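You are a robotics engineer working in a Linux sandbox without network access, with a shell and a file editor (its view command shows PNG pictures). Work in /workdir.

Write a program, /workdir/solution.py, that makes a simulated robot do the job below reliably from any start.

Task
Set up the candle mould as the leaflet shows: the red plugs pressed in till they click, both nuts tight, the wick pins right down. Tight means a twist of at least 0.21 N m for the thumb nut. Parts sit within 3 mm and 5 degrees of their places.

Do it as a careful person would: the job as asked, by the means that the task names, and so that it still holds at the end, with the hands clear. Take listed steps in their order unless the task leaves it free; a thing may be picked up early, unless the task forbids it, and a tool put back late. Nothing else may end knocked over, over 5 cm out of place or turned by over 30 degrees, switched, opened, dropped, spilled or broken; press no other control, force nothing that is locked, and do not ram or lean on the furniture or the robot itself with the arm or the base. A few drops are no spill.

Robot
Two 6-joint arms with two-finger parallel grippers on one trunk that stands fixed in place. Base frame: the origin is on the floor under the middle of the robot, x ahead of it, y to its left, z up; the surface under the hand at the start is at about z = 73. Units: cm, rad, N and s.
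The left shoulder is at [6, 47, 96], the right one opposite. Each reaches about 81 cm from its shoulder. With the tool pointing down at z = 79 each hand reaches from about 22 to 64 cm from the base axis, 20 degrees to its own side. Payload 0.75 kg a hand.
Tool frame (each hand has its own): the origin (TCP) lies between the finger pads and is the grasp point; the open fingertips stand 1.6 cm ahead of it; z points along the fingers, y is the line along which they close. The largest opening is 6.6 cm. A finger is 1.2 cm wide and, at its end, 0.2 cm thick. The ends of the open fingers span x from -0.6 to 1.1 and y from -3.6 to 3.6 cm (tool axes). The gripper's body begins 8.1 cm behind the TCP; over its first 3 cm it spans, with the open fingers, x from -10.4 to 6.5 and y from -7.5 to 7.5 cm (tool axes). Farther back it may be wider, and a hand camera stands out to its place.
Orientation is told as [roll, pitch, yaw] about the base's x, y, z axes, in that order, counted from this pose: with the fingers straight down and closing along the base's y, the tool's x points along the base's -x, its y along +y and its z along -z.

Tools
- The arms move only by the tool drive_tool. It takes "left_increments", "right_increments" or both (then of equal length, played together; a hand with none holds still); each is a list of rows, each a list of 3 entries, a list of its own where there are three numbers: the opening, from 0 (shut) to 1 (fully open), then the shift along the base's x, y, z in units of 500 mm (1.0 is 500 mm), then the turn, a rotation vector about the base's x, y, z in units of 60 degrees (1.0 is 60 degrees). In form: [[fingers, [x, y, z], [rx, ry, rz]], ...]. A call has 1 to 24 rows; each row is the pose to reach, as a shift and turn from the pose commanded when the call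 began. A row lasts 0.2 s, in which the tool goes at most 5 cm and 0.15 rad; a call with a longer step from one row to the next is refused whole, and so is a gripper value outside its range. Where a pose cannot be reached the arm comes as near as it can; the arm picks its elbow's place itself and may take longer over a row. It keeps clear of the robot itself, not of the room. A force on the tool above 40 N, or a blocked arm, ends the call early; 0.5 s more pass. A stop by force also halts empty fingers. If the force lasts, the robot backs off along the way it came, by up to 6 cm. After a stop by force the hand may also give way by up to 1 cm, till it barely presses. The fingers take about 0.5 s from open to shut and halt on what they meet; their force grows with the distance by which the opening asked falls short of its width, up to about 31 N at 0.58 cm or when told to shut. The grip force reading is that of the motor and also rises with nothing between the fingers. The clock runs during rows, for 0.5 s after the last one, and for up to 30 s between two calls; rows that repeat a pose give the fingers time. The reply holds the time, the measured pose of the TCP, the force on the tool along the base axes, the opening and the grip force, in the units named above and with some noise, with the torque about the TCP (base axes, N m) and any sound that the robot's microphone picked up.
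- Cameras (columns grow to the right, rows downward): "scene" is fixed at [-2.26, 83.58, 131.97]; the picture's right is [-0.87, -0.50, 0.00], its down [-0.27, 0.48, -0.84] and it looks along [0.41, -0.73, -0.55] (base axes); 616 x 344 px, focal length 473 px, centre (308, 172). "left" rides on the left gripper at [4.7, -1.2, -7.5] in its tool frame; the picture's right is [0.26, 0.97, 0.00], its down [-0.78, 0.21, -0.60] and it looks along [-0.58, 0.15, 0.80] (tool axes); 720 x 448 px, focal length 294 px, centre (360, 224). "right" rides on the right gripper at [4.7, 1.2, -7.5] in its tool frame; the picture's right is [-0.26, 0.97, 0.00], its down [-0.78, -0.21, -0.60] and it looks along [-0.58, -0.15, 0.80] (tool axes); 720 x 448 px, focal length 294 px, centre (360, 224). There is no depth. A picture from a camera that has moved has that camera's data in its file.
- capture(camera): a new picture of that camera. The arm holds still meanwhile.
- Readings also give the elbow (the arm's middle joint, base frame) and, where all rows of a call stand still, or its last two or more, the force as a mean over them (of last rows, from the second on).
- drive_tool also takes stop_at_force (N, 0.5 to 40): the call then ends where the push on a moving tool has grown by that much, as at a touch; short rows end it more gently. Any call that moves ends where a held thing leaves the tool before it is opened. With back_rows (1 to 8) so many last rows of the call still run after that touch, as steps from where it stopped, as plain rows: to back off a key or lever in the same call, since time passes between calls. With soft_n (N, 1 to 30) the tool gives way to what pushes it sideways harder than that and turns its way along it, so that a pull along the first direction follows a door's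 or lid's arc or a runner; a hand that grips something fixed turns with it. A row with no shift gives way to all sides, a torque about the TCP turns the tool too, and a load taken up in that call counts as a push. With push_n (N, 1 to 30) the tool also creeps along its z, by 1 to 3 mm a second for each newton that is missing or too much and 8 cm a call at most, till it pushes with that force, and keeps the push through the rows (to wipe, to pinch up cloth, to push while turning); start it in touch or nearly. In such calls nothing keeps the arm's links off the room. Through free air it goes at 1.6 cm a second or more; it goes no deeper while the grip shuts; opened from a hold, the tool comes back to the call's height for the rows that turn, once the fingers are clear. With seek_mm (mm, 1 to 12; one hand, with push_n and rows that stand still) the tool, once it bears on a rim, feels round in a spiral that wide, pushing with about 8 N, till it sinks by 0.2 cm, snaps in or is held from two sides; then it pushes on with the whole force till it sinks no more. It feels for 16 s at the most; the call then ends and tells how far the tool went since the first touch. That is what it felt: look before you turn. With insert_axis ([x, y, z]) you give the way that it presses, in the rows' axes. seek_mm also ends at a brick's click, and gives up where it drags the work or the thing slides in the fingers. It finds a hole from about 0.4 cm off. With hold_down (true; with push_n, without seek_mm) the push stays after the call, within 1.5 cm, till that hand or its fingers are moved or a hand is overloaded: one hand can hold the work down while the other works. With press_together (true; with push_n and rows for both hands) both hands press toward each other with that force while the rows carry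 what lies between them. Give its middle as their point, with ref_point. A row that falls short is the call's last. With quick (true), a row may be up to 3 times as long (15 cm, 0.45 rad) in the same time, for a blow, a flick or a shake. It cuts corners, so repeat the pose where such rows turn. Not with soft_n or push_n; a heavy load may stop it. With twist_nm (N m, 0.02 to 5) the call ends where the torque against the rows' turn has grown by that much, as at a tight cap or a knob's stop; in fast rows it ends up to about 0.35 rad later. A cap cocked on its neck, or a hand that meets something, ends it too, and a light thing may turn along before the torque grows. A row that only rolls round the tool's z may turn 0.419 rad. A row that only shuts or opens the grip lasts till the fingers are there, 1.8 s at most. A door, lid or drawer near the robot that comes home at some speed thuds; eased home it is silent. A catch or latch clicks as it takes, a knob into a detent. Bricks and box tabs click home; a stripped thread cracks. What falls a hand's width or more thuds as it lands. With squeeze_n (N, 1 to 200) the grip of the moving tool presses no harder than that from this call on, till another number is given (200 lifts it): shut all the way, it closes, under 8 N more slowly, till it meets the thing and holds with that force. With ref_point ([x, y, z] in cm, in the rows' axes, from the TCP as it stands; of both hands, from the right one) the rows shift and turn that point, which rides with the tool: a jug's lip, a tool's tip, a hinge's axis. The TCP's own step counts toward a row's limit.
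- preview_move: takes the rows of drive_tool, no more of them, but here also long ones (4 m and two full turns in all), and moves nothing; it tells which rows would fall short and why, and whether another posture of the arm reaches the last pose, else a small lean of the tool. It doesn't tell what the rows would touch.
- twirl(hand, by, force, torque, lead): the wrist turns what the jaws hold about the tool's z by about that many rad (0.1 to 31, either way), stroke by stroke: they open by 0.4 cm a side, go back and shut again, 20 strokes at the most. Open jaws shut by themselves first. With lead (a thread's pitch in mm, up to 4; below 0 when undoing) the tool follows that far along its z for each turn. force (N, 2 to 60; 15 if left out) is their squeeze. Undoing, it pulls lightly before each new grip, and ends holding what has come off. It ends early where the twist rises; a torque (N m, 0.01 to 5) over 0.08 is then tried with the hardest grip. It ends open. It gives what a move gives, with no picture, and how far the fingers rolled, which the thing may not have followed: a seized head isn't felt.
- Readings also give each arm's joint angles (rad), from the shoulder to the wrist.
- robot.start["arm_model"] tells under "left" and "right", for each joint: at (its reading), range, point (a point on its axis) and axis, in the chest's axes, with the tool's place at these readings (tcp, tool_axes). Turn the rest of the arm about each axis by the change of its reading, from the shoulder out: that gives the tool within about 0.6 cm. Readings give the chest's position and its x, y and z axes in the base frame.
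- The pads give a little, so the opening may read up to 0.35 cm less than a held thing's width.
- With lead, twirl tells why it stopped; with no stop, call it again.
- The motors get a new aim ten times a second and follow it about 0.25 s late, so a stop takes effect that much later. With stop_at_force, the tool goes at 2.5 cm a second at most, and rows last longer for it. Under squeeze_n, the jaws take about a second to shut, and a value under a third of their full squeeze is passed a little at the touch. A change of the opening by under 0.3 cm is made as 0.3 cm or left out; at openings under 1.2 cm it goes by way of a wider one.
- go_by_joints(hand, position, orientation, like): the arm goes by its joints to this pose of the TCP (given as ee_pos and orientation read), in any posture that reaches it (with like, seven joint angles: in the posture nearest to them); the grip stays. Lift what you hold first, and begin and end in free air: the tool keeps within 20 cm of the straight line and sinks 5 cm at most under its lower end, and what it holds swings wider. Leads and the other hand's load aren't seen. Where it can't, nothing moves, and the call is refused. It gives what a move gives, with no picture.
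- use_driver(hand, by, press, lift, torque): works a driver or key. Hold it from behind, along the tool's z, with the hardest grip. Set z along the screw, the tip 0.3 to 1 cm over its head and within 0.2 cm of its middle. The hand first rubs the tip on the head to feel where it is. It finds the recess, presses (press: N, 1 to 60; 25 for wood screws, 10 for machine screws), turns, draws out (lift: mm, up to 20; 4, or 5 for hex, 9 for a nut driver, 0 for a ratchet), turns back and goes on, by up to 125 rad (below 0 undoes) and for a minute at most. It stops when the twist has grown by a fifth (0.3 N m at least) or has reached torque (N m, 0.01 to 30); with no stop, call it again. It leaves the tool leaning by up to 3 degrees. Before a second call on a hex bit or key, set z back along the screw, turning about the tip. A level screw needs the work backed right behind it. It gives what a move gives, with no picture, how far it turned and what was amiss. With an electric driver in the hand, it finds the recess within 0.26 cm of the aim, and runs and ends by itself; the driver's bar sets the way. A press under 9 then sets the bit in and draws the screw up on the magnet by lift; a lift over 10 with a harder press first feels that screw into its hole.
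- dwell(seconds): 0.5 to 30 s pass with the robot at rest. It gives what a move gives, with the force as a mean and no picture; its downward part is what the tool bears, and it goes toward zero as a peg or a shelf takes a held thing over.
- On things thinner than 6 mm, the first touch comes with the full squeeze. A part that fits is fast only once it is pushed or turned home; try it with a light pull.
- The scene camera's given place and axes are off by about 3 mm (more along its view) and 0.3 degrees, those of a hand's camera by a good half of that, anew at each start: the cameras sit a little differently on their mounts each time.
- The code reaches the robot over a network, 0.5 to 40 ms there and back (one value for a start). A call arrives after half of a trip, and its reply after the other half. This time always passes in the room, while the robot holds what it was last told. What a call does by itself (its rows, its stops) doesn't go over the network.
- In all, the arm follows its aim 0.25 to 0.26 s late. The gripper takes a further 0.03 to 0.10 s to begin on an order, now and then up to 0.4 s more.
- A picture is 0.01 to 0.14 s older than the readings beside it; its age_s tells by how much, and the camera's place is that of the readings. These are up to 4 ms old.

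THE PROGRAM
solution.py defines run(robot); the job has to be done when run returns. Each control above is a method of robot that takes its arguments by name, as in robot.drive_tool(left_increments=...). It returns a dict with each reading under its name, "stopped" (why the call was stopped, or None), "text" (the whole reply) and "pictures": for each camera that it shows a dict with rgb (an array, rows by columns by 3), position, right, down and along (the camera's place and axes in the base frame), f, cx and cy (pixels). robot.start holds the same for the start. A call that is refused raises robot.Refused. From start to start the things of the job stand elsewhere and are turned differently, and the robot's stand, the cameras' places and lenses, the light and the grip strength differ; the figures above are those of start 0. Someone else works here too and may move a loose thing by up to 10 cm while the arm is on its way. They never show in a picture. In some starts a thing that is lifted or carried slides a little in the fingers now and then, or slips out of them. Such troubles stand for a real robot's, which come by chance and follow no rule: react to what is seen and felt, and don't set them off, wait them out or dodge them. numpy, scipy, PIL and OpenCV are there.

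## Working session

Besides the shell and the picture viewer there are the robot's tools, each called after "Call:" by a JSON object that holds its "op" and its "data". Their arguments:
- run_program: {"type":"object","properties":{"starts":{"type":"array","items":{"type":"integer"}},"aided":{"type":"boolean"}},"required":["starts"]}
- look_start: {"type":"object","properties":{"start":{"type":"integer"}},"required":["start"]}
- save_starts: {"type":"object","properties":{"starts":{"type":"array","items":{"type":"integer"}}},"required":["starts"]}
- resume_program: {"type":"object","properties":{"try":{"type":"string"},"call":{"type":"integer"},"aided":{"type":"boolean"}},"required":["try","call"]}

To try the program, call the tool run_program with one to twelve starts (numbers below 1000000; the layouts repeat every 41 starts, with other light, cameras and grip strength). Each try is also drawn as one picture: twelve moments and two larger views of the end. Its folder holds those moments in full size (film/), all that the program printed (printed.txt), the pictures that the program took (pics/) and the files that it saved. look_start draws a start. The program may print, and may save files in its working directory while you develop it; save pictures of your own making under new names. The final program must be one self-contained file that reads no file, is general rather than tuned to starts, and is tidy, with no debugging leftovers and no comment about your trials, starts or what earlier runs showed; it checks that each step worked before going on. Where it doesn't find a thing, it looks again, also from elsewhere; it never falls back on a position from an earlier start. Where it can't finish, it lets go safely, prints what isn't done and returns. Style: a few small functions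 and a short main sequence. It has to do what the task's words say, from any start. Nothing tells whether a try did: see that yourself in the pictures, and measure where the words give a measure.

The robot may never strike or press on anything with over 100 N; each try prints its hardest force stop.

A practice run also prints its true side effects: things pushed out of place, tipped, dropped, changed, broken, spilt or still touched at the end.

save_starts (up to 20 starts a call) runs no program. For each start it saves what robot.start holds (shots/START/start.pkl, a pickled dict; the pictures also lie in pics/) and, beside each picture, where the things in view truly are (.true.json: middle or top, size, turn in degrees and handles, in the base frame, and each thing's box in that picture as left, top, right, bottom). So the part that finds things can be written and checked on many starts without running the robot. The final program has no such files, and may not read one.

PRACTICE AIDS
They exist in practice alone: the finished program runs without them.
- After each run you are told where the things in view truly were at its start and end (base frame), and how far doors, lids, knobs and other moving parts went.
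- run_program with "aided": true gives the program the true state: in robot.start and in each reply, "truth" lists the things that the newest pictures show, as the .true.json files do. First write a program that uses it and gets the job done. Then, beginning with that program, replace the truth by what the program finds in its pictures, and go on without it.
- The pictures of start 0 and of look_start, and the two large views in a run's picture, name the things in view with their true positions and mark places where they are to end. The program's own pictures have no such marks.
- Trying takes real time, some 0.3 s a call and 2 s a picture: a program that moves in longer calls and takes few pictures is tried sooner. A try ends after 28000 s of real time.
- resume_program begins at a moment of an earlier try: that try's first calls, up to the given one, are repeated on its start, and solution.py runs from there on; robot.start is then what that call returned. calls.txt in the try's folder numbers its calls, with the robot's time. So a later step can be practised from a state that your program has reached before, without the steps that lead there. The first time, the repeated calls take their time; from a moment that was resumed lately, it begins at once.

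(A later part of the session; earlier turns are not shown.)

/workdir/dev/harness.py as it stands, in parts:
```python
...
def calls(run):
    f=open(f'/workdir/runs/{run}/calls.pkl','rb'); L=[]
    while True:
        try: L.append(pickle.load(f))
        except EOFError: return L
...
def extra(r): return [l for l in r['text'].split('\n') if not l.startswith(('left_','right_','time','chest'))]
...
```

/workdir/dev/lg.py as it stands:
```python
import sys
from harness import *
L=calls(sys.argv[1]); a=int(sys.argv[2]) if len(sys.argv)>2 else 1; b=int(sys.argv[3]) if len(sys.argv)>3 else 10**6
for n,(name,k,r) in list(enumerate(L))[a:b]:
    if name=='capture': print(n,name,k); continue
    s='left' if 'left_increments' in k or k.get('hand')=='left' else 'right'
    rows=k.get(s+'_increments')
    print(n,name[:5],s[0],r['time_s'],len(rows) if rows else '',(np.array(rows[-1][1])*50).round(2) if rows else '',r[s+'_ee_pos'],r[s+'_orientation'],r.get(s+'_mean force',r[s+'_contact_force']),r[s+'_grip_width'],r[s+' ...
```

View /workdir/v/a.png

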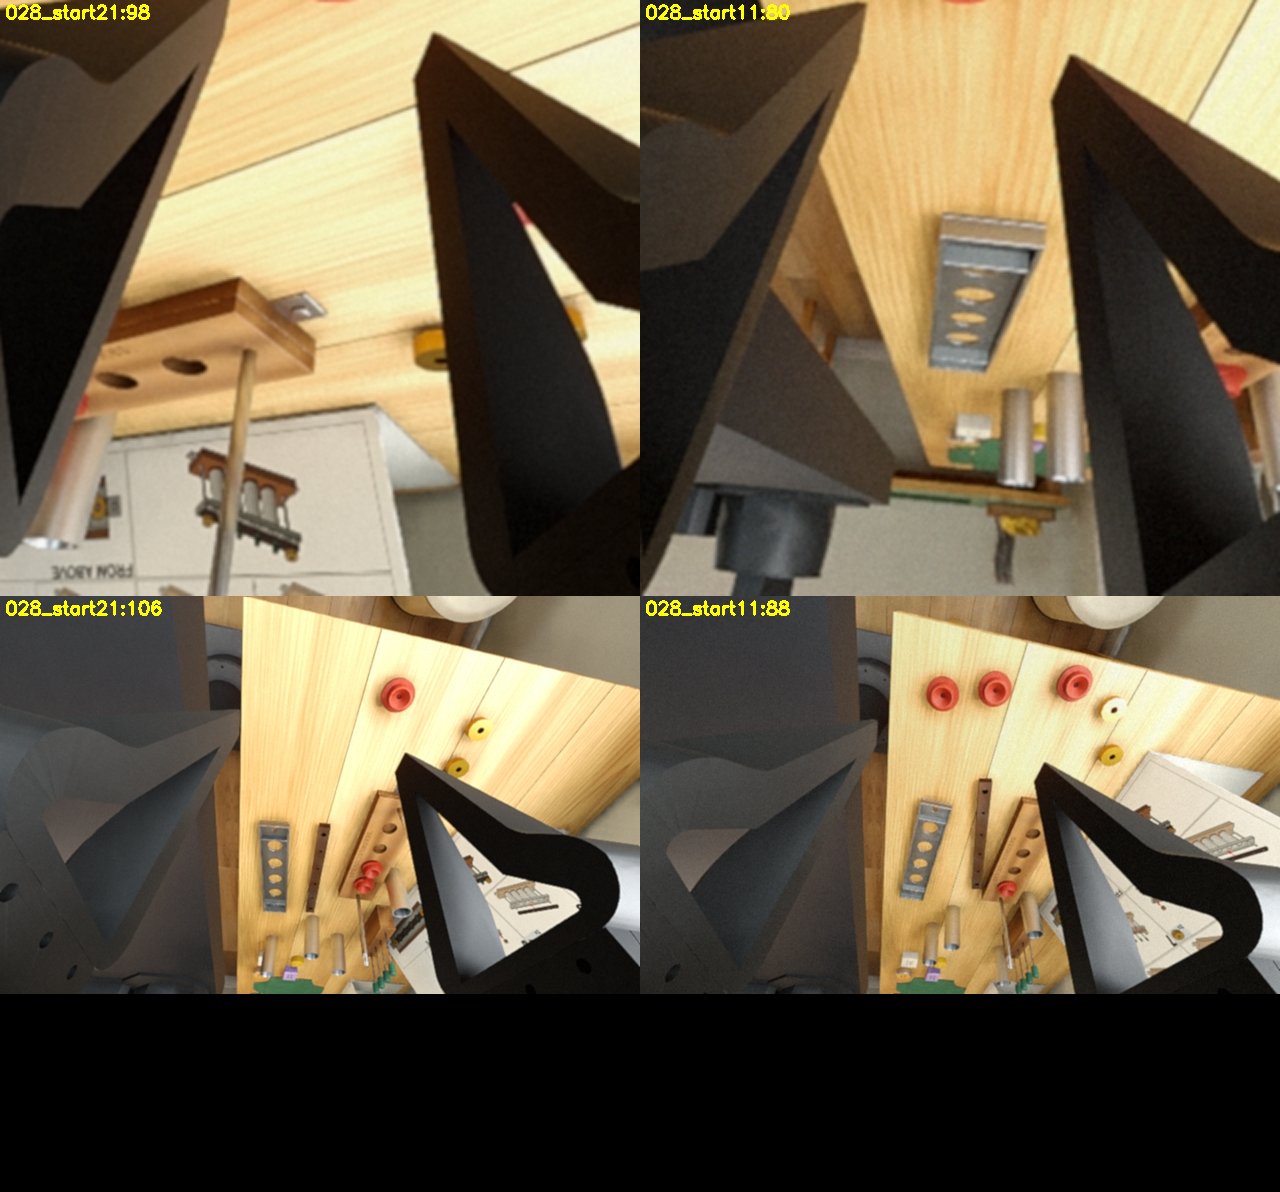

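```bash
cd /workdir/dev; python - <<'E'
from harness import *
for run,ns in (('028_start21',(99,100)),('028_start11',(81,82)),('026_start26',(151,152))):
    L=calls(run)
    for n in ns:
        print(run,n,L[n][2]['left_ee_pos'],L[n][2]['left_joint angles'])
        print(np.array([np.r_[np.array(r[1])*50,np.array(r[2])*60] for r in L[n][1]['left_increments']]))
E
grep -n "plug" ../runs/026_start26/log.txt | head -20
```

```text
028_start21 99 [27.92, 26.23, 77.04] [0.745, 0.25, 0.0, 2.438, 0.075, 0.26, -0.028]
[[ 0.39 -0.35 -0.25 -0.32 -0.35  0.13]
 [ 0.52 -0.43 -1.01 -0.24 -0.41  0.22]
 [ 0.66 -0.52 -1.77 -0.14 -0.49  0.08]
 [ 0.79 -0.59 -2.52 -0.06 -0.55  0.14]
 [ 0.92 -0.68 -3.26  0.02 -0.6   0.18]
 [ 1.03 -0.74 -3.89  0.08 -0.64  0.22]
 [ 1.07 -0.77 -4.15  0.11 -0.66  0.24]
 [ 1.07 -0.77 -4.15  0.11 -0.66  0.24]]
028_start21 100 [27.94, 26.29, 76.23] [0.745, 0.279, 0.0, 2.442, 0.08, 0.223, -0.026]
[[ 0.28  0.06  0.15 -0.17 -0.21  0.63]
 [ 0.58 -0.01  0.3  -0.39 -0.51  0.9 ]
 [ 0.03  0.22 -0.09  0.17  0.06  0.31]
 [-0.11  0.25 -0.29  0.27  0.17  0.18]
 [-0.25  0.29 -0.5   0.38  0.29  0.06]
 [-0.39  0.32 -0.7   0.49  0.4  -0.07]
 [-0.5   0.36 -0.88  0.59  0.5  -0.17]
 [-0.55  0.37 -0.95  0.63  0.53 -0.21]
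 [-0.55  0.37 -0.95  0.63  0.53 -0.21]]
028_start11 81 [26.7, 27.3, 76.79] [0.536, 0.283, 0.0, 2.45, 0.833, 0.445, -2.059]
[[-0.07 -0.3  -0.43 -0.03 -0.01 -0.31]
 [-0.12 -0.64 -1.18 -0.05 -0.04 -0.32]
 [ 0.11 -1.13 -1.78 -0.3  -0.41 -0.34]
 [ 0.02 -1.43 -2.5  -0.28 -0.4  -0.34]
 [-0.05 -1.72 -3.14 -0.33 -0.38 -0.36]
 [-0.11 -1.95 -3.69 -0.32 -0.37 -0.36]
 [-0.14 -2.04 -3.92 -0.3  -0.37 -0.36]
 [-0.14 -2.04 -3.92 -0.3  -0.37 -0.36]]
028_start11 82 [26.62, 27.25, 76.19] [0.538, 0.305, 0.0, 2.45, 0.876, 0.431, -2.1]
[[-0.41  0.59 -0.14  0.4   0.75  0.67]
 [-0.51  0.78 -0.17  0.5   0.97  0.93]
 [-0.25  0.46 -0.18  0.33  0.56  0.55]
 [-0.21  0.39 -0.27  0.27  0.47  0.46]
 [-0.17  0.31 -0.35  0.21  0.39  0.37]
 [-0.13  0.23 -0.43  0.15  0.3   0.28]
 [-0.09  0.16 -0.52  0.1   0.21  0.19]
 [-0.06  0.09 -0.6   0.05  0.12  0.1 ]
 [-0.02  0.02 -0.68  0.01  0.05  0.02]
 [-0.01 -0.   -0.71 -0.01  0.02 -0.01]
 [-0.01 -0.   -0.71 -0.01  0.02 -0.01]]
026_start26 151 [26.07, 32.26, 76.84] [0.648, 0.494, 0.0, 2.1, -0.021, 1.086, -0.014]
[[-0.4   0.31 -0.64  0.21  0.3  -0.01]
 [-0.93  0.71 -1.61  0.2   0.34 -0.04]
 [-1.47  1.13 -2.6   0.18  0.39 -0.06]
 [-1.93  1.49 -3.45  0.17  0.42 -0.09]
 [-2.13  1.64 -3.8   0.17  0.44 -0.09]
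 [-2.13  1.64 -3.8   0.17  0.44 -0.09]]
026_start26 152 [26.16, 32.18, 76.01] [0.644, 0.522, 0.0, 2.089, -0.016, 1.068, -0.021]
[[-0.09 -0.05  0.09  0.21 -0.18 -0.28]
 [-0.25  0.01  0.12  0.48 -0.16 -0.52]
 [ 0.13 -0.13  0.    0.08 -0.36 -0.4 ]
 [ 0.22 -0.17 -0.15 -0.09 -0.39 -0.27]
 [ 0.31 -0.21 -0.3  -0.26 -0.43 -0.14]
 [ 0.41 -0.25 -0.45 -0.43 -0.47 -0.01]
 [ 0.49 -0.29 -0.57 -0.57 -0.5   0.1 ]
 [ 0.52 -0.3  -0.62 -0.63 -0.52  0.15]
 [ 0.52 -0.3  -0.62 -0.63 -0.52  0.15]]
7:  found plug [ 2.58 20.96] 0.88 645
8:  found plug [-7.24 17.95] 0.87 690
9:  found plug [-16.93  16.75] 0.83 429
10:  found plug [-15.16  27.51] 0.8 394
32:  pick plug [-7.2 17.9  0. ] left tilt 20 0 hd -65 to [ 0.  -7.5  1.2] hd -55 cost 0.7 t 143.6 call 76
36:Trying again, since the fingers got no good hold of a plug.
37:  found plug [-15.57  22.49] 0.86 175
38:    check plug [ 0.  -2.   1.5] [ 0.1 -0.   0. ] 0.26 0.27 126 error 0.15         true-est [ 26. 284. -12.] -121.0 0
39:    check plug [ 0.4 -5.1  3.5] [ 0.4 -0.  -0. ] 0.33 0.25 137 error 0.37         true-est [ 26. 234. -12.] -121.0 0
40:    check plug [-6.5 -3.9 -1.1] [ 0.3 -0.4 -0. ] 0.36 0.21 124 error 0.13         true-est [ 26. 184. -12.] -121.0 0
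41:    check plug [ -0.5   1.  -14.5] [1.  0.6 0. ] 0.36 1.0 50 error 1.49         true-est [ 26. 134. -12.] -121.0 0
42:  found on mould plug 7.5 False
43:  pick plug [ 2.6 21.   0. ] left tilt 28 0 hd -66 to [ 0.  -7.5  1.2] hd -67 cost 0.9 t 172.4 call 90
53:    check plug [-0.3 -0.2  0.3] [-0.1  0.1 -0. ] 0.72 0.74 44 error 0.04         true-est [0. 0. 0.] -122.0 0
54:  pick plug [-15.6  22.5   0. ] left tilt 0 0 hd -34 to [ 0.  -2.5  1.2] hd -52 cost 0.3 t 207.4 call 109
64:    check plug [ 0.  -0.2  0.4] [0.  0.2 0. ] 0.93 0.93 52 error 0.05         true-est [0. 0. 0.] -109.0 0
65:  pick plug [-16.9  16.8   0.1] left tilt 0 0 hd -7 to [0.  2.5 1.2] hd -49 cost 0.5 t 243.7 call 128
75:    check plug [-0.1 -0.2 -0. ] [-0.   0.2  0. ] 0.94 0.94 52 error 0.01         true-est [0. 0. 0.] -151.0 0
76:  pick plug [-15.2  27.5   0. ] left tilt -30 0 hd -37 to [0.  7.5 1.2] hd -105 cost 1.4 t 279.2 call 147
86:    check plug [ 0.3 -0.1  0.3] [-0.1 -0.1 -0. ] 0.98 0.98 52 error 0.03         true-est [0. 0. 0.] -30.0 0
```

```bash
cd /workdir/dev; python lg.py 028_start4 71 84 | cut -c1-280; python - <<'E'
from harness import *
L=calls('028_start4')
for n in range(70,len(L)):
    if L[n][2].get('truth'): print(n,[(t['centre'],t['tilt']) for t in L[n][2]['truth'] if t['name']=='mould tube'])
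E
```

```text
71 capture {'camera': 'left'}
72 drive l 150.2 22 [17.23  4.82  5.52] [54.1, -3.16, 91.18] [0.119, -1.148, -1.183] [0.3, -0.1, 0.8] 4.42 0.0 {} []
73 drive l 152.1 7 [ 0.45 -0.31 -7.19] [54.14, -3.13, 83.19] [0.126, -1.154, -1.19] [-1.6, 2.2, 1.3] 4.42 0.0 {} []
74 capture {'camera': 'left'}
75 drive l 155.8 15 [ 2.07 -4.01 -1.8 ] [56.46, -6.97, 81.12] [0.126, -1.141, -1.19] [-2.1, 2.4, 1.9] 4.42 0.0 {} []
76 drive l 157.9 8 [ 0.43  0.39 -0.64] [56.36, -7.02, 80.48] [0.124, -1.145, -1.188] [-2.4, 1.5, 1.8] 4.42 0.0 {} []
77 drive l 158.9 1 [0. 0. 0.] [56.39, -7.03, 80.52] [0.117, -1.15, -1.183] [-1.7, 1.75, 1.97] 3.3 32.7 {'squeeze_n': 30} []
78 drive l 160.2 4 [-0.18 -0.2   3.61] [56.47, -6.86, 82.17] [0.12, -1.143, -1.182] [1.1, -2.4, -2.8] 3.3 32.9 {} []
79 drive l 165.5 22 [-23.36  -5.21  17.53] [33.72, -12.57, 100.74] [0.105, -1.143, -1.497] [2.3, -3.1, -1.2] 3.3 32.8 {} []
80 drive l 166.9 16 [ -2.33  -0.4  -19.12] [30.74, -12.44, 97.61] [0.119, -1.145, -1.539] [0.1, 0.0, 1.8] 0.0 25.2 {} ['heard: thud', 'stopped in row 5 (left hand): the held thing left the tool; the commanded pose is now the measured one']
81 go_by l 167.7   [30.73, -12.42, 97.53] [0.11, -1.145, -1.531] [0.5, -1.2, -0.5] 0.0 24.3 {'hand': 'left', 'position': [30.8, -12.59, 99.61], 'orientation': [0.151, -1.177, -1.568], 'like': [1.086, 0.517, 0.0, 1.515, 1.625, 0.295, -1.819]} ['heard: thud, thud']
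82 drive l 168.8 3 [ 0.01 -0.07 -0.34] [30.78, -12.44, 97.65] [0.11, -1.15, -1.529] [1.5, 0.2, 0.0] 4.42 0.1 {} []
83 drive l 171.3 10 [-0.76  4.86  2.62] [29.85, -7.93, 99.82] [0.109, -1.154, -1.532] [0.9, -2.3, -1.0] 4.42 0.0 {} []
70 [([37.0, -10.6, 77.2], 0), ([43.9, -12.7, 77.2], 0), ([37.3, -32.7, 77.2], 0), ([56.7, -7.0, 77.2], 0)]
71 [([37.0, -10.6, 77.2], 0), ([43.9, -12.7, 77.2], 0), ([37.3, -32.7, 77.2], 0), ([56.7, -7.0, 77.2], 0)]
72 [([37.0, -10.6, 77.2], 0), ([43.9, -12.7, 77.2], 0), ([37.3, -32.7, 77.2], 0), ([56.7, -7.0, 77.2], 0)]
73 [([37.0, -10.6, 77.2], 0), ([43.9, -12.7, 77.2], 0), ([37.3, -32.7, 77.2], 0), ([56.7, -7.0, 77.2], 0)]
74 [([37.0, -10.6, 77.2], 0), ([43.9, -12.7, 77.2], 0), ([37.3, -32.7, 77.2], 0), ([56.7, -7.0, 77.2], 0)]
75 [([37.0, -10.6, 77.2], 0), ([43.9, -12.7, 77.2], 0), ([37.3, -32.7, 77.2], 0), ([56.7, -7.0, 77.2], 0)]
76 [([37.0, -10.6, 77.2], 0), ([43.9, -12.7, 77.2], 0), ([37.3, -32.7, 77.2], 0), ([56.7, -7.0, 77.2], 0)]
77 [([37.0, -10.6, 77.2], 0), ([43.9, -12.7, 77.2], 0), ([37.3, -32.7, 77.2], 0), ([56.9, -6.9, 77.3], 1)]
78 [([37.0, -10.6, 77.2], 0), ([43.9, -12.7, 77.2], 0), ([37.3, -32.7, 77.2], 0), ([56.9, -6.7, 79.0], 1)]
79 [([37.0, -10.6, 77.2], 0), ([43.9, -12.7, 77.2], 0), ([37.3, -32.7, 77.2], 0), ([34.1, -12.8, 97.8], 1)]
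80 [([37.0, -10.6, 77.2], 0), ([43.9, -12.7, 77.2], 0), ([37.3, -32.7, 77.2], 0), ([20.4, -4.1, 66.8], 166)]
81 [([37.0, -10.6, 77.2], 0), ([43.9, -12.7, 77.2], 0), ([37.3, -32.7, 77.2], 0), ([29.0, -7.0, 2.4], 86)]
82 [([37.0, -10.6, 77.2], 0), ([43.9, -12.7, 77.2], 0), ([37.3, -32.7, 77.2], 0), ([36.4, 0.9, 1.7], 90)]
83 [([37.0, -10.6, 77.2], 0), ([43.9, -12.7, 77.2], 0), ([37.3, -32.7, 77.2], 0), ([44.3, 8.6, 1.7], 90)]
84 [([37.0, -10.6, 77.2], 0), ([43.9, -12.7, 77.2], 0), ([37.3, -32.7, 77.2], 0), ([44.3, 8.6, 1.7], 90)]
85 [([37.0, -10.6, 77.2], 0), ([43.9, -12.7, 77.2], 0), ([37.3, -32.7, 77.2], 0), ([44.3, 8.6, 1.7], 90)]
86 [([37.0, -10.6, 77.2], 0), ([43.9, -12.7, 77.2], 0), ([37.3, -32.7, 77.2], 0), ([44.3, 8.6, 1.7], 90)]
87 [([37.0, -10.6, 77.2], 0), ([43.9, -12.7, 77.2], 0), ([37.3, -32.7, 77.2], 0), ([44.3, 8.6, 1.7], 90)]
88 [([37.0, -10.6, 77.2], 0), ([43.9, -12.7, 77.2], 0), ([37.3, -32.7, 77.2], 0), ([44.3, 8.6, 1.7], 90)]
89 [([37.0, -10.6, 77.2], 0), ([43.9, -12.7, 77.2], 0), ([37.3, -32.7, 77.2], 0), ([44.3, 8.6, 1.7], 90)]
90 [([37.0, -10.6, 77.2], 0), ([43.9, -12.7, 77.2], 0), ([37.3, -32.7, 77.2], 0), ([44.3, 8.6, 1.7], 90)]
91 [([37.0, -10.6, 77.2], 0), ([43.9, -12.7, 77.2], 0), ([37.3, -32.7, 77.2], 0), ([44.3, 8.6, 1.7], 90)]
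```

View /workdir/runs/028_start4/film.png

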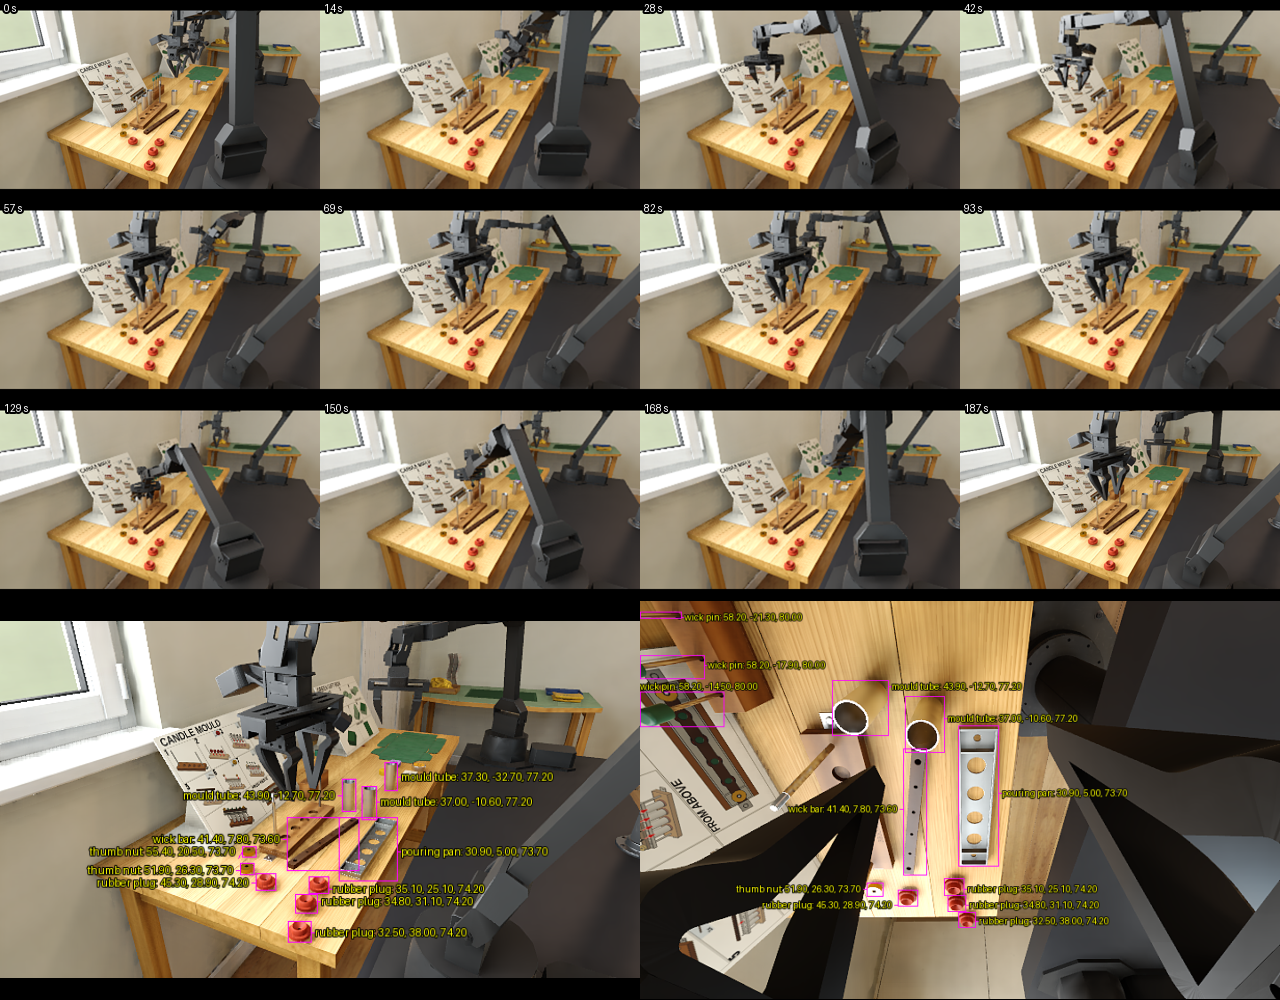

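```bash
cd /workdir/dev; cat > t32.py <<'E'
import sys,glob,re
from harness import *
import core
for d in sorted(glob.glob('/workdir/runs/0[2-9][0-9]*')):
    run=d.split('/')[-1]
    if int(run[:3])<int(sys.argv[1]): continue
    try: L=calls(run)
    except Exception as e: continue
    t0=None; grips=0; out=[]
    for n,(name,k,r) in enumerate(L):
        if 'squeeze_n' in k and k['squeeze_n'] in(14,20,30):
            s='left' if 'left_increments' in k else 'right'; t0=r['time_s']; w=r[s+'_grip_width']; p0=r[s+'_ee_pos']; grips+=1; n0=n
        if r.get('stopped') and 'left the tool' in r['stopped']:
            out.append(f"   call {n} grip#{grips} w {w} dt {r['time_s']-t0:.1f} calls {n-n0} from {np.round(p0)} at {np.round(r[s+'_ee_pos'])} {r['stopped'][:18]} {[e for e in extra(r) if 'heard' in e]}")
    print(run,'grips',grips,'t',[x[2]['time_s'] for x in L if 'time_s' in x[2]][-1],*out,sep='\n' if 0 else ' ')
E
python t32.py 20 | cut -c1-420
```

```text
021_start12 grips 1 t 685.9
022_start12 grips 1 t 942.3
023_start12 grips 6 t 1643.3    call 257 grip#2 w 2.72 dt 575.2 calls 232 from [71. 23. 75.] at [ 29.  43. 104.] stopped in row 6 ( []
024_start34 grips 0 t 142.3
024_start39 grips 0 t 154.2
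024_start6 grips 1 t 138.6
025_start0 grips 14 t 1665.5    call 184 grip#6 w 3.31 dt 3.2 calls 2 from [57. 12. 81.] at [57. 13. 92.] stopped in row 5 ( []
025_start12 grips 21 t 2050.0    call 814 grip#17 w 2.83 dt 997.6 calls 417 from [71. 23. 75.] at [ 29.  43. 104.] stopped in row 7 ( []    call 815 grip#17 w 2.83 dt 998.2 calls 418 from [71. 23. 75.] at [ 29.  43. 104.] stopped (right han []
025_start18 grips 12 t 618.8
025_start28 grips 19 t 1619.1    call 316 grip#13 w 2.9 dt 4.2 calls 2 from [35. -1. 75.] at [45. -7. 91.] stopped in row 8 ( ['heard: thud']
025_start3 grips 3 t 278.6
025_start33 grips 3 t 297.8    call 126 grip#3 w 2.84 dt 48.4 calls 28 from [50. 21. 76.] at [50. -6. 78.] stopped in row 4 ( []
025_start34 grips 12 t 622.9    call 98 grip#3 w 3.37 dt 2.5 calls 1 from [33. 32. 76.] at [32. 32. 78.] stopped in row 4 ( []
025_start39 grips 18 t 1536.9
025_start5 grips 22 t 1861.1
025_start6 grips 3 t 236.7
026_start10 grips 13 t 633.6
026_start14 grips 14 t 892.5    call 88 grip#2 w 2.42 dt 17.5 calls 9 from [35. 19. 77.] at [ 48. -10.  80.] stopped in row 4 ( []
026_start16 grips 19 t 1552.4    call 150 grip#6 w 3.36 dt 3.1 calls 2 from [ 44. -37.  81.] at [ 44. -37.  96.] stopped in row 6 ( []
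026_start26 grips 19 t 1350.3
026_start31 grips 20 t 1622.9
026_start36 grips 17 t 1384.9
026_start44 grips 14 t 709.9
026_start47 grips 15 t 954.1    call 143 grip#5 w 3.28 dt 3.5 calls 2 from [ 53. -20.  81.] at [ 51. -15.  93.] stopped in row 6 ( []    call 236 grip#10 w 3.48 dt 22.2 calls 11 from [ 25. -24.  75.] at [ 45. -22.  90.] stopped in row 6 ( []    call 274 grip#12 w 2.91 dt 1.3 calls 1 from [51. 16. 75.] at [51. 16. 76.] stopped in row 3 ( []
026_start59 grips 10 t 1353.8    call 255 grip#9 w 3.3 dt 3.3 calls 2 from [ 36. -17.  81.] at [ 36. -17.  95.] stopped in row 5 ( []    call 272 grip#10 w 3.34 dt 3.3 calls 2 from [ 55. -44.  81.] at [ 54. -44.  99.] stopped in row 6 ( []
026_start7 grips 18 t 1465.4
026_start74 grips 22 t 923.0    call 238 grip#10 w 5.15 dt 1.5 calls 1 from [33. -6. 75.] at [33. -6. 77.] stopped in row 5 ( []    call 335 grip#15 w 2.72 dt 4.2 calls 2 from [35.  0. 75.] at [41. -5. 89.] stopped in row 7 ( []
026_start75 grips 18 t 1364.2
027_start0 grips 13 t 878.0
027_start1 grips 14 t 817.3
027_start10 grips 12 t 743.4
027_start12 grips 14 t 856.4
027_start14 grips 15 t 956.1
027_start16 grips 15 t 933.8
027_start19 grips 16 t 980.5    call 384 grip#14 w 2.88 dt 20.8 calls 8 from [52. 37. 75.] at [33. 26. 75.] stopped in row 8 ( []
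027_start2 grips 13 t 874.8
027_start26 grips 14 t 844.2
027_start6 grips 14 t 803.5
027_start7 grips 14 t 961.4
027_start9 grips 11 t 628.4
028_start11 grips 2 t 189.4
028_start13 grips 16 t 1290.3
028_start15 grips 2 t 204.2    call 86 grip#2 w 2.44 dt 11.8 calls 5 from [48. 13. 76.] at [40. -7. 78.] stopped in row 8 ( []    call 87 grip#2 w 2.44 dt 12.4 calls 6 from [48. 13. 76.] at [40. -7. 78.] stopped (left hand []
028_start17 grips 17 t 1471.3
028_start20 grips 1 t 170.7
028_start21 grips 3 t 221.6
028_start23 grips 16 t 1315.7
028_start29 grips 0 t 143.1
028_start32 grips 18 t 1403.5
028_start37 grips 17 t 1471.2
028_start4 grips 2 t 186.5    call 80 grip#2 w 3.3 dt 8.0 calls 3 from [56. -7. 81.] at [ 31. -12.  98.] stopped in row 5 ( ['heard: thud']
028_start8 grips 18 t 1394.6
```

```bash
cd /workdir/dev; cat dryrun.py; cat plan.py | head -60; cat sol_drop.py; cat mk.sh
```

```text
"""control flow dry run with a perfect robot"""
import plan,core,sys
from core import *
np.set_printoptions(precision=2,suppress=True,linewidth=200)
j,b=plan.world(int(sys.argv[1]))
class R:
    n=0; truth=None
    class Refused(Exception): pass
    def checkpoint(s,j,name,e): print('==',name)
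    def nut(s,j,arm,nut,hold,tag,t): print('      ',tag)
j.robot=R()
def send(self,aims,**o):
    self.q=self.goal; self.aim=aims[-1]
    if self.opening: self.width=self.opening
    elif 'squeeze_n' in o: self.width=2.72 if j.cur.grip.span==5.2 else j.cur.grip.span-1.05
    elif not self.held and j.cur.grip.span!=5.2: self.width=0
    self.reply[self.side+'_ft_torque']=[0,0,.05+.15*max(0,sum(n.flats for n in NS)-96)]; self.reply[self.side+'_contact_force']=[0,0,0]
Arm.send=send
NS=[]; oi=Nut.__init__
def ni(s,*a): oi(s,*a); NS.append(s)
Nut.__init__=ni
op=Arm.press
def press(s,p,f):
    op(s,p,f)
    if f>20: s.heard+=' snap'
Arm.press=press
oa=Hands.approach
def ap(s,h,T): s.cur=h; oa(s,h,T)
Hands.approach=ap
class V: pass
def look(s,arm):
    v=V(); v.camera=arm.tool()@arm.lens; v.found=Fit(np.eye(4),1,1,0,0); return v
Bench.look=look
core.fit=lambda views,shape,T,doubt,solids=(): Fit(T.copy(),.9,100,0,0)
Job.explore=lambda s:0
core.Job=lambda r:j
core.run(j.robot)
"""offline planner test on all layouts"""
from core import *
import pickle,json,sys,time
LEAF=json.load(open('leaf.json'))
HID={3:[(PLUGS,-19.4,30.6),(PLUGS,-19.1,20.3),(PANS,-15,1)],15:[(PLUGS,-19.5,25),(PANS,-17.5,0)],20:[(PLUGS,-19.5,25)]}
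def world(i,seed=0):
    s=pickle.load(open(f'../shots/{i}/start.pkl','rb'))
    class R: start=s
    j=Job(R); t=json.load(open(f'../shots/{i}/pics/000_scene.true.json'))['things']
    seen={}
    for c in ('scene','left','right'):
        for x in json.load(open(f'../shots/{i}/pics/000_{c}.true.json'))['things']: seen[x['name'],tuple(x['centre'])]=x
    t=list(seen.values())
    pins=[x['centre'] for x in t if x['name']=='wick pin']; bx=pins[0][0]-8; by=max(p[1] for p in pins)+19.4
    by=round(by/5)*5
    rng=np.random.default_rng(seed+i)
    for a in j.arms:
        side=np.sign(a.mount[1,3]); a.geometry.shoulder=pose((-bx,-by,-73))@a.mount; a.geometry.errors[:6]=rng.normal(0,1.8*DEG,6)*(seed>0)
        a.q=joints_for(pose((23, -4 * side, 8)) @ pointing(-0.2 * side, 0))
    j.fixtures=np.vstack([BASE.faces,STAND@pose((bx,by,73)),BLOCK.placed(flat(8,-24.5)),LEAFLET.placed(flat(*LEAF[str(i)][:2],0,LEAF[str(i)][2]))])
    K={'rubber plug':PLUGS,'mould tube':TUBES,'pouring pan':PANS,'wick bar':BARS,'thumb nut':NUTS}
    for x in t:
        if x['name'] in K:
            k=K[x['name']]; j.parts.append(Part(k,flat(x['centre'][0]-bx,x['centre'][1]-by,0,(x['yaw']-90)*DEG*k.long)))
    for n in range(4): j.parts.append(Part(PINS,flat(8,-19.4-3.4*n,.5)))
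    for k,x,y in HID.get(i,[]):
        if all(p.kind is not k or norm(p.pose[:2,3]-(x,y))>1 for p in j.parts): j.parts.append(Part(k,flat(x,y)))
    for k in KINDS:
        while len([p for p in j.parts if p.kind is k])<len(k.spots):
            n=len(j.parts); j.parts.append(Part(k,flat(-5-(n-14)*5,(-38 if k is TUBES else 40)))); print('   (made up',k.name,')')
    P=[p.pose[:2,3] for p in j.parts]; j.work_area=np.min(P,0),np.max(P,0)
    return j,(round(bx),by)
def go(i,seed=0):
    j,b=world(i,seed); log=[]; t0=time.time()
    def at(a,T): a.q=a.goal=a.geometry.joints(T)
    def trav(a,q,what):
        if q is None: log.append('!NOIK'+what); return
        p=a.route(q,j.obstacles(a),4 if a.held else 13)
        if p is None: log.append('!NOROUTE'+what)
        a.q=a.goal=q
    def move(c):
        a=c.hold.arm; k=c.part.kind; o=j.other(a); side=np.sign(o.mount[1,3]); rest=joints_for(pose((23,-4*side,8))@pointing(-.2*side,0))
        if abs(o.q-rest).max()>.05: trav(o,rest,'park')
        G=c.hold.tool(); a.width=c.hold.grip.span; trav(a,a.geometry.joints(c.start@G@BACK),'pick'); a.held=c.part; a.grip=inv(G); a.width=k.width
        at(a,pose(UP*(rise(k,c.start)+HOVER))@c.start@G); trav(a,a.geometry.joints(pose(UP*(rise(k,c.end)+HOVER))@c.end@G),'bring')
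        if k is PINS:
            target=c.end[:3,3]*(1,1,0)+UP*k.mouth; q=next(j.viewpoints(o,target,np.arctan2(*(target-o.geometry.root()[:3,3])[1::-1]),45*DEG,24),None); trav(o,q,'helper')
        a.held=None; a.width=c.hold.grip.span; c.part.pose=c.end; c.part.waiting=True; at(a,c.end@G@BACK)
        log.append('%s%s%d%s(%.1f)'%(k.name[:2],a.side[0].upper(),round(c.hold.tilt/DEG),('s%d'%c.hold.grip.point[1] if c.hold.grip.point[1] else '')+'T'*(c.hold.grip not in k.grips)+('' if on_mould(c.end) else '->%d,%d'%tuple(c.end[:2,3])),c.cost)); return True
    j.move=move
    def shove(part):
        j.approach=lambda h,T: log.append('SHOVE'+h.arm.side[0]); j.let_go=lambda *a:0
        pts=[]
        for a in j.arms: a.settle=lambda T,*x: pts.append(T); a.glide=lambda T,**k: pts.append(T)
        j.find_anew=lambda p: setattr(p,'pose',pose((pts[1]-pts[0])[:3,3]*(1-1.1/norm((pts[1]-pts[0])[:3,3])))@p.pose)
        return Job.shove(j,part)
    j.shove=shove
    try:
        for k in KINDS:
            j.step(k)
import os
for v in ('OMP_NUM_THREADS','OPENBLAS_NUM_THREADS'): os.environ[v]='1'
import sys; sys.path.insert(0,'/workdir/dev')
import core, traceback
from harness import *
from core import *
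cv2.setNumThreads(1)
def job(r):
    j=Job(r); j.explore(); r.checkpoint(j,'explored',None); rng=np.random.default_rng(int(abs(j.arms[0].q[0]*1e6+j.parts[0].pose[0,3]*1e4)))
    log=open('views.pkl','wb'); old=Bench.look
    def look(j,arm):
        v=old(j,arm); a=j.arms[0]; o=(a.mount[:3,3]-a.geometry.root()[:3,3]); o=np.array([round((o[0]-.2)/5)*5+.2,round(o[1]/5)*5,73])
        import inspect
        pickle.dump(dict(n=r.n,side=arm.side,camera=v.camera,screens=v.screens,lens=arm.lens,width=arm.width,why=[f.function for f in inspect.stack()[1:5]],held=arm.held and arm.held.kind.name,grip=arm.grip,
            parts=[(p.kind.name,p.pose,p.home,any(p is a.held for a in j.arms)) for p in j.parts],fixtures=j.fixtures,other=j.other(arm).solids(),origin=o,truth=r.truth,png=dict(rgb=cv2.imencode('.png',v.rgb)[1],f=v.focal,cx=v.centre[0]+.5,cy=v.centre[1]+.5)),log); log.flush()
        return v
    Bench.look=look
    def search(j,near):
        views=[]
        for arm in sorted(j.arms,key=lambda a:norm(a.geometry.root()[:2,3]-near[:2])):
            outward=bearing(arm.geometry.root(),near); j.park(j.other(arm))
            views+=j.tour(arm,[(*near[:2],outward/DEG+turn,0) for turn in (-50,0,50)])
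            n=len(j.parts); j.parts+=j.detect(j.due,views,1,j.due.falls,.68)
            if len(j.parts)>n: return
        print('NOT FOUND',j.due.name)
    Bench.search=search
    todo=[]
    for k,n in ((PLUGS,3),(NUTS,2),(TUBES,1),(PINS,4)): todo+=j.loose(k)[-n:]
    for part in todo:
        k=j.due=part.kind; seat=flat(0,rng.choice(k.spots),k.seat); starts=j.stances(k,part.pose,part)
        c=cheapest(part,starts,j.stances(k,seat,holds=starts)) or cheapest(part,starts,j.stances(k,flat(-12,0),holds=starts))
        if not c: continue
        try:
            j.pick(c); r.row=int(rng.integers(2,8)); print('DROP',k.name,'row',r.row); j.bring(c.hold.arm,pose(UP*(rise(k,c.end)+HOVER))@c.end); r.row=None; j.put(c.hold.arm,c.end)
        except Trouble as t:
            r.row=None; print('  trouble',t,c.hold.arm.tool()[:3,3])
            try: j.recover(c)
            except Trouble as t: print('RECOVER',t)
    r.checkpoint(j,'dropped',None)
    for _ in range(6):
        T=[p for p in j.parts if not upright(p.pose) and p.kind is not PINS]
        c=next(filter(None,(j.free(p,j.middle(),lambda T:0) for p in T)),None)
        if not c: break
        j.due=c.part.kind; print('RIGHT',c.part.kind.name,round(c.start[2,2],1),'->',round(c.end[2,2],1),round(c.hold.tilt/DEG),c.hold.grip.depth); j.move(c)
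    j.withdraw()
def run(robot):
    r=Dropper(robot); so=sys.stdout; sys.stdout=open('log.txt','w',buffering=1)
    try: job(r)
    except Exception: traceback.print_exc(file=sys.stdout); raise
    finally: sys.stdout=so
#!/bin/bash
cd /workdir/src && cat [a-z]_*.py > ../dev/core.py
```

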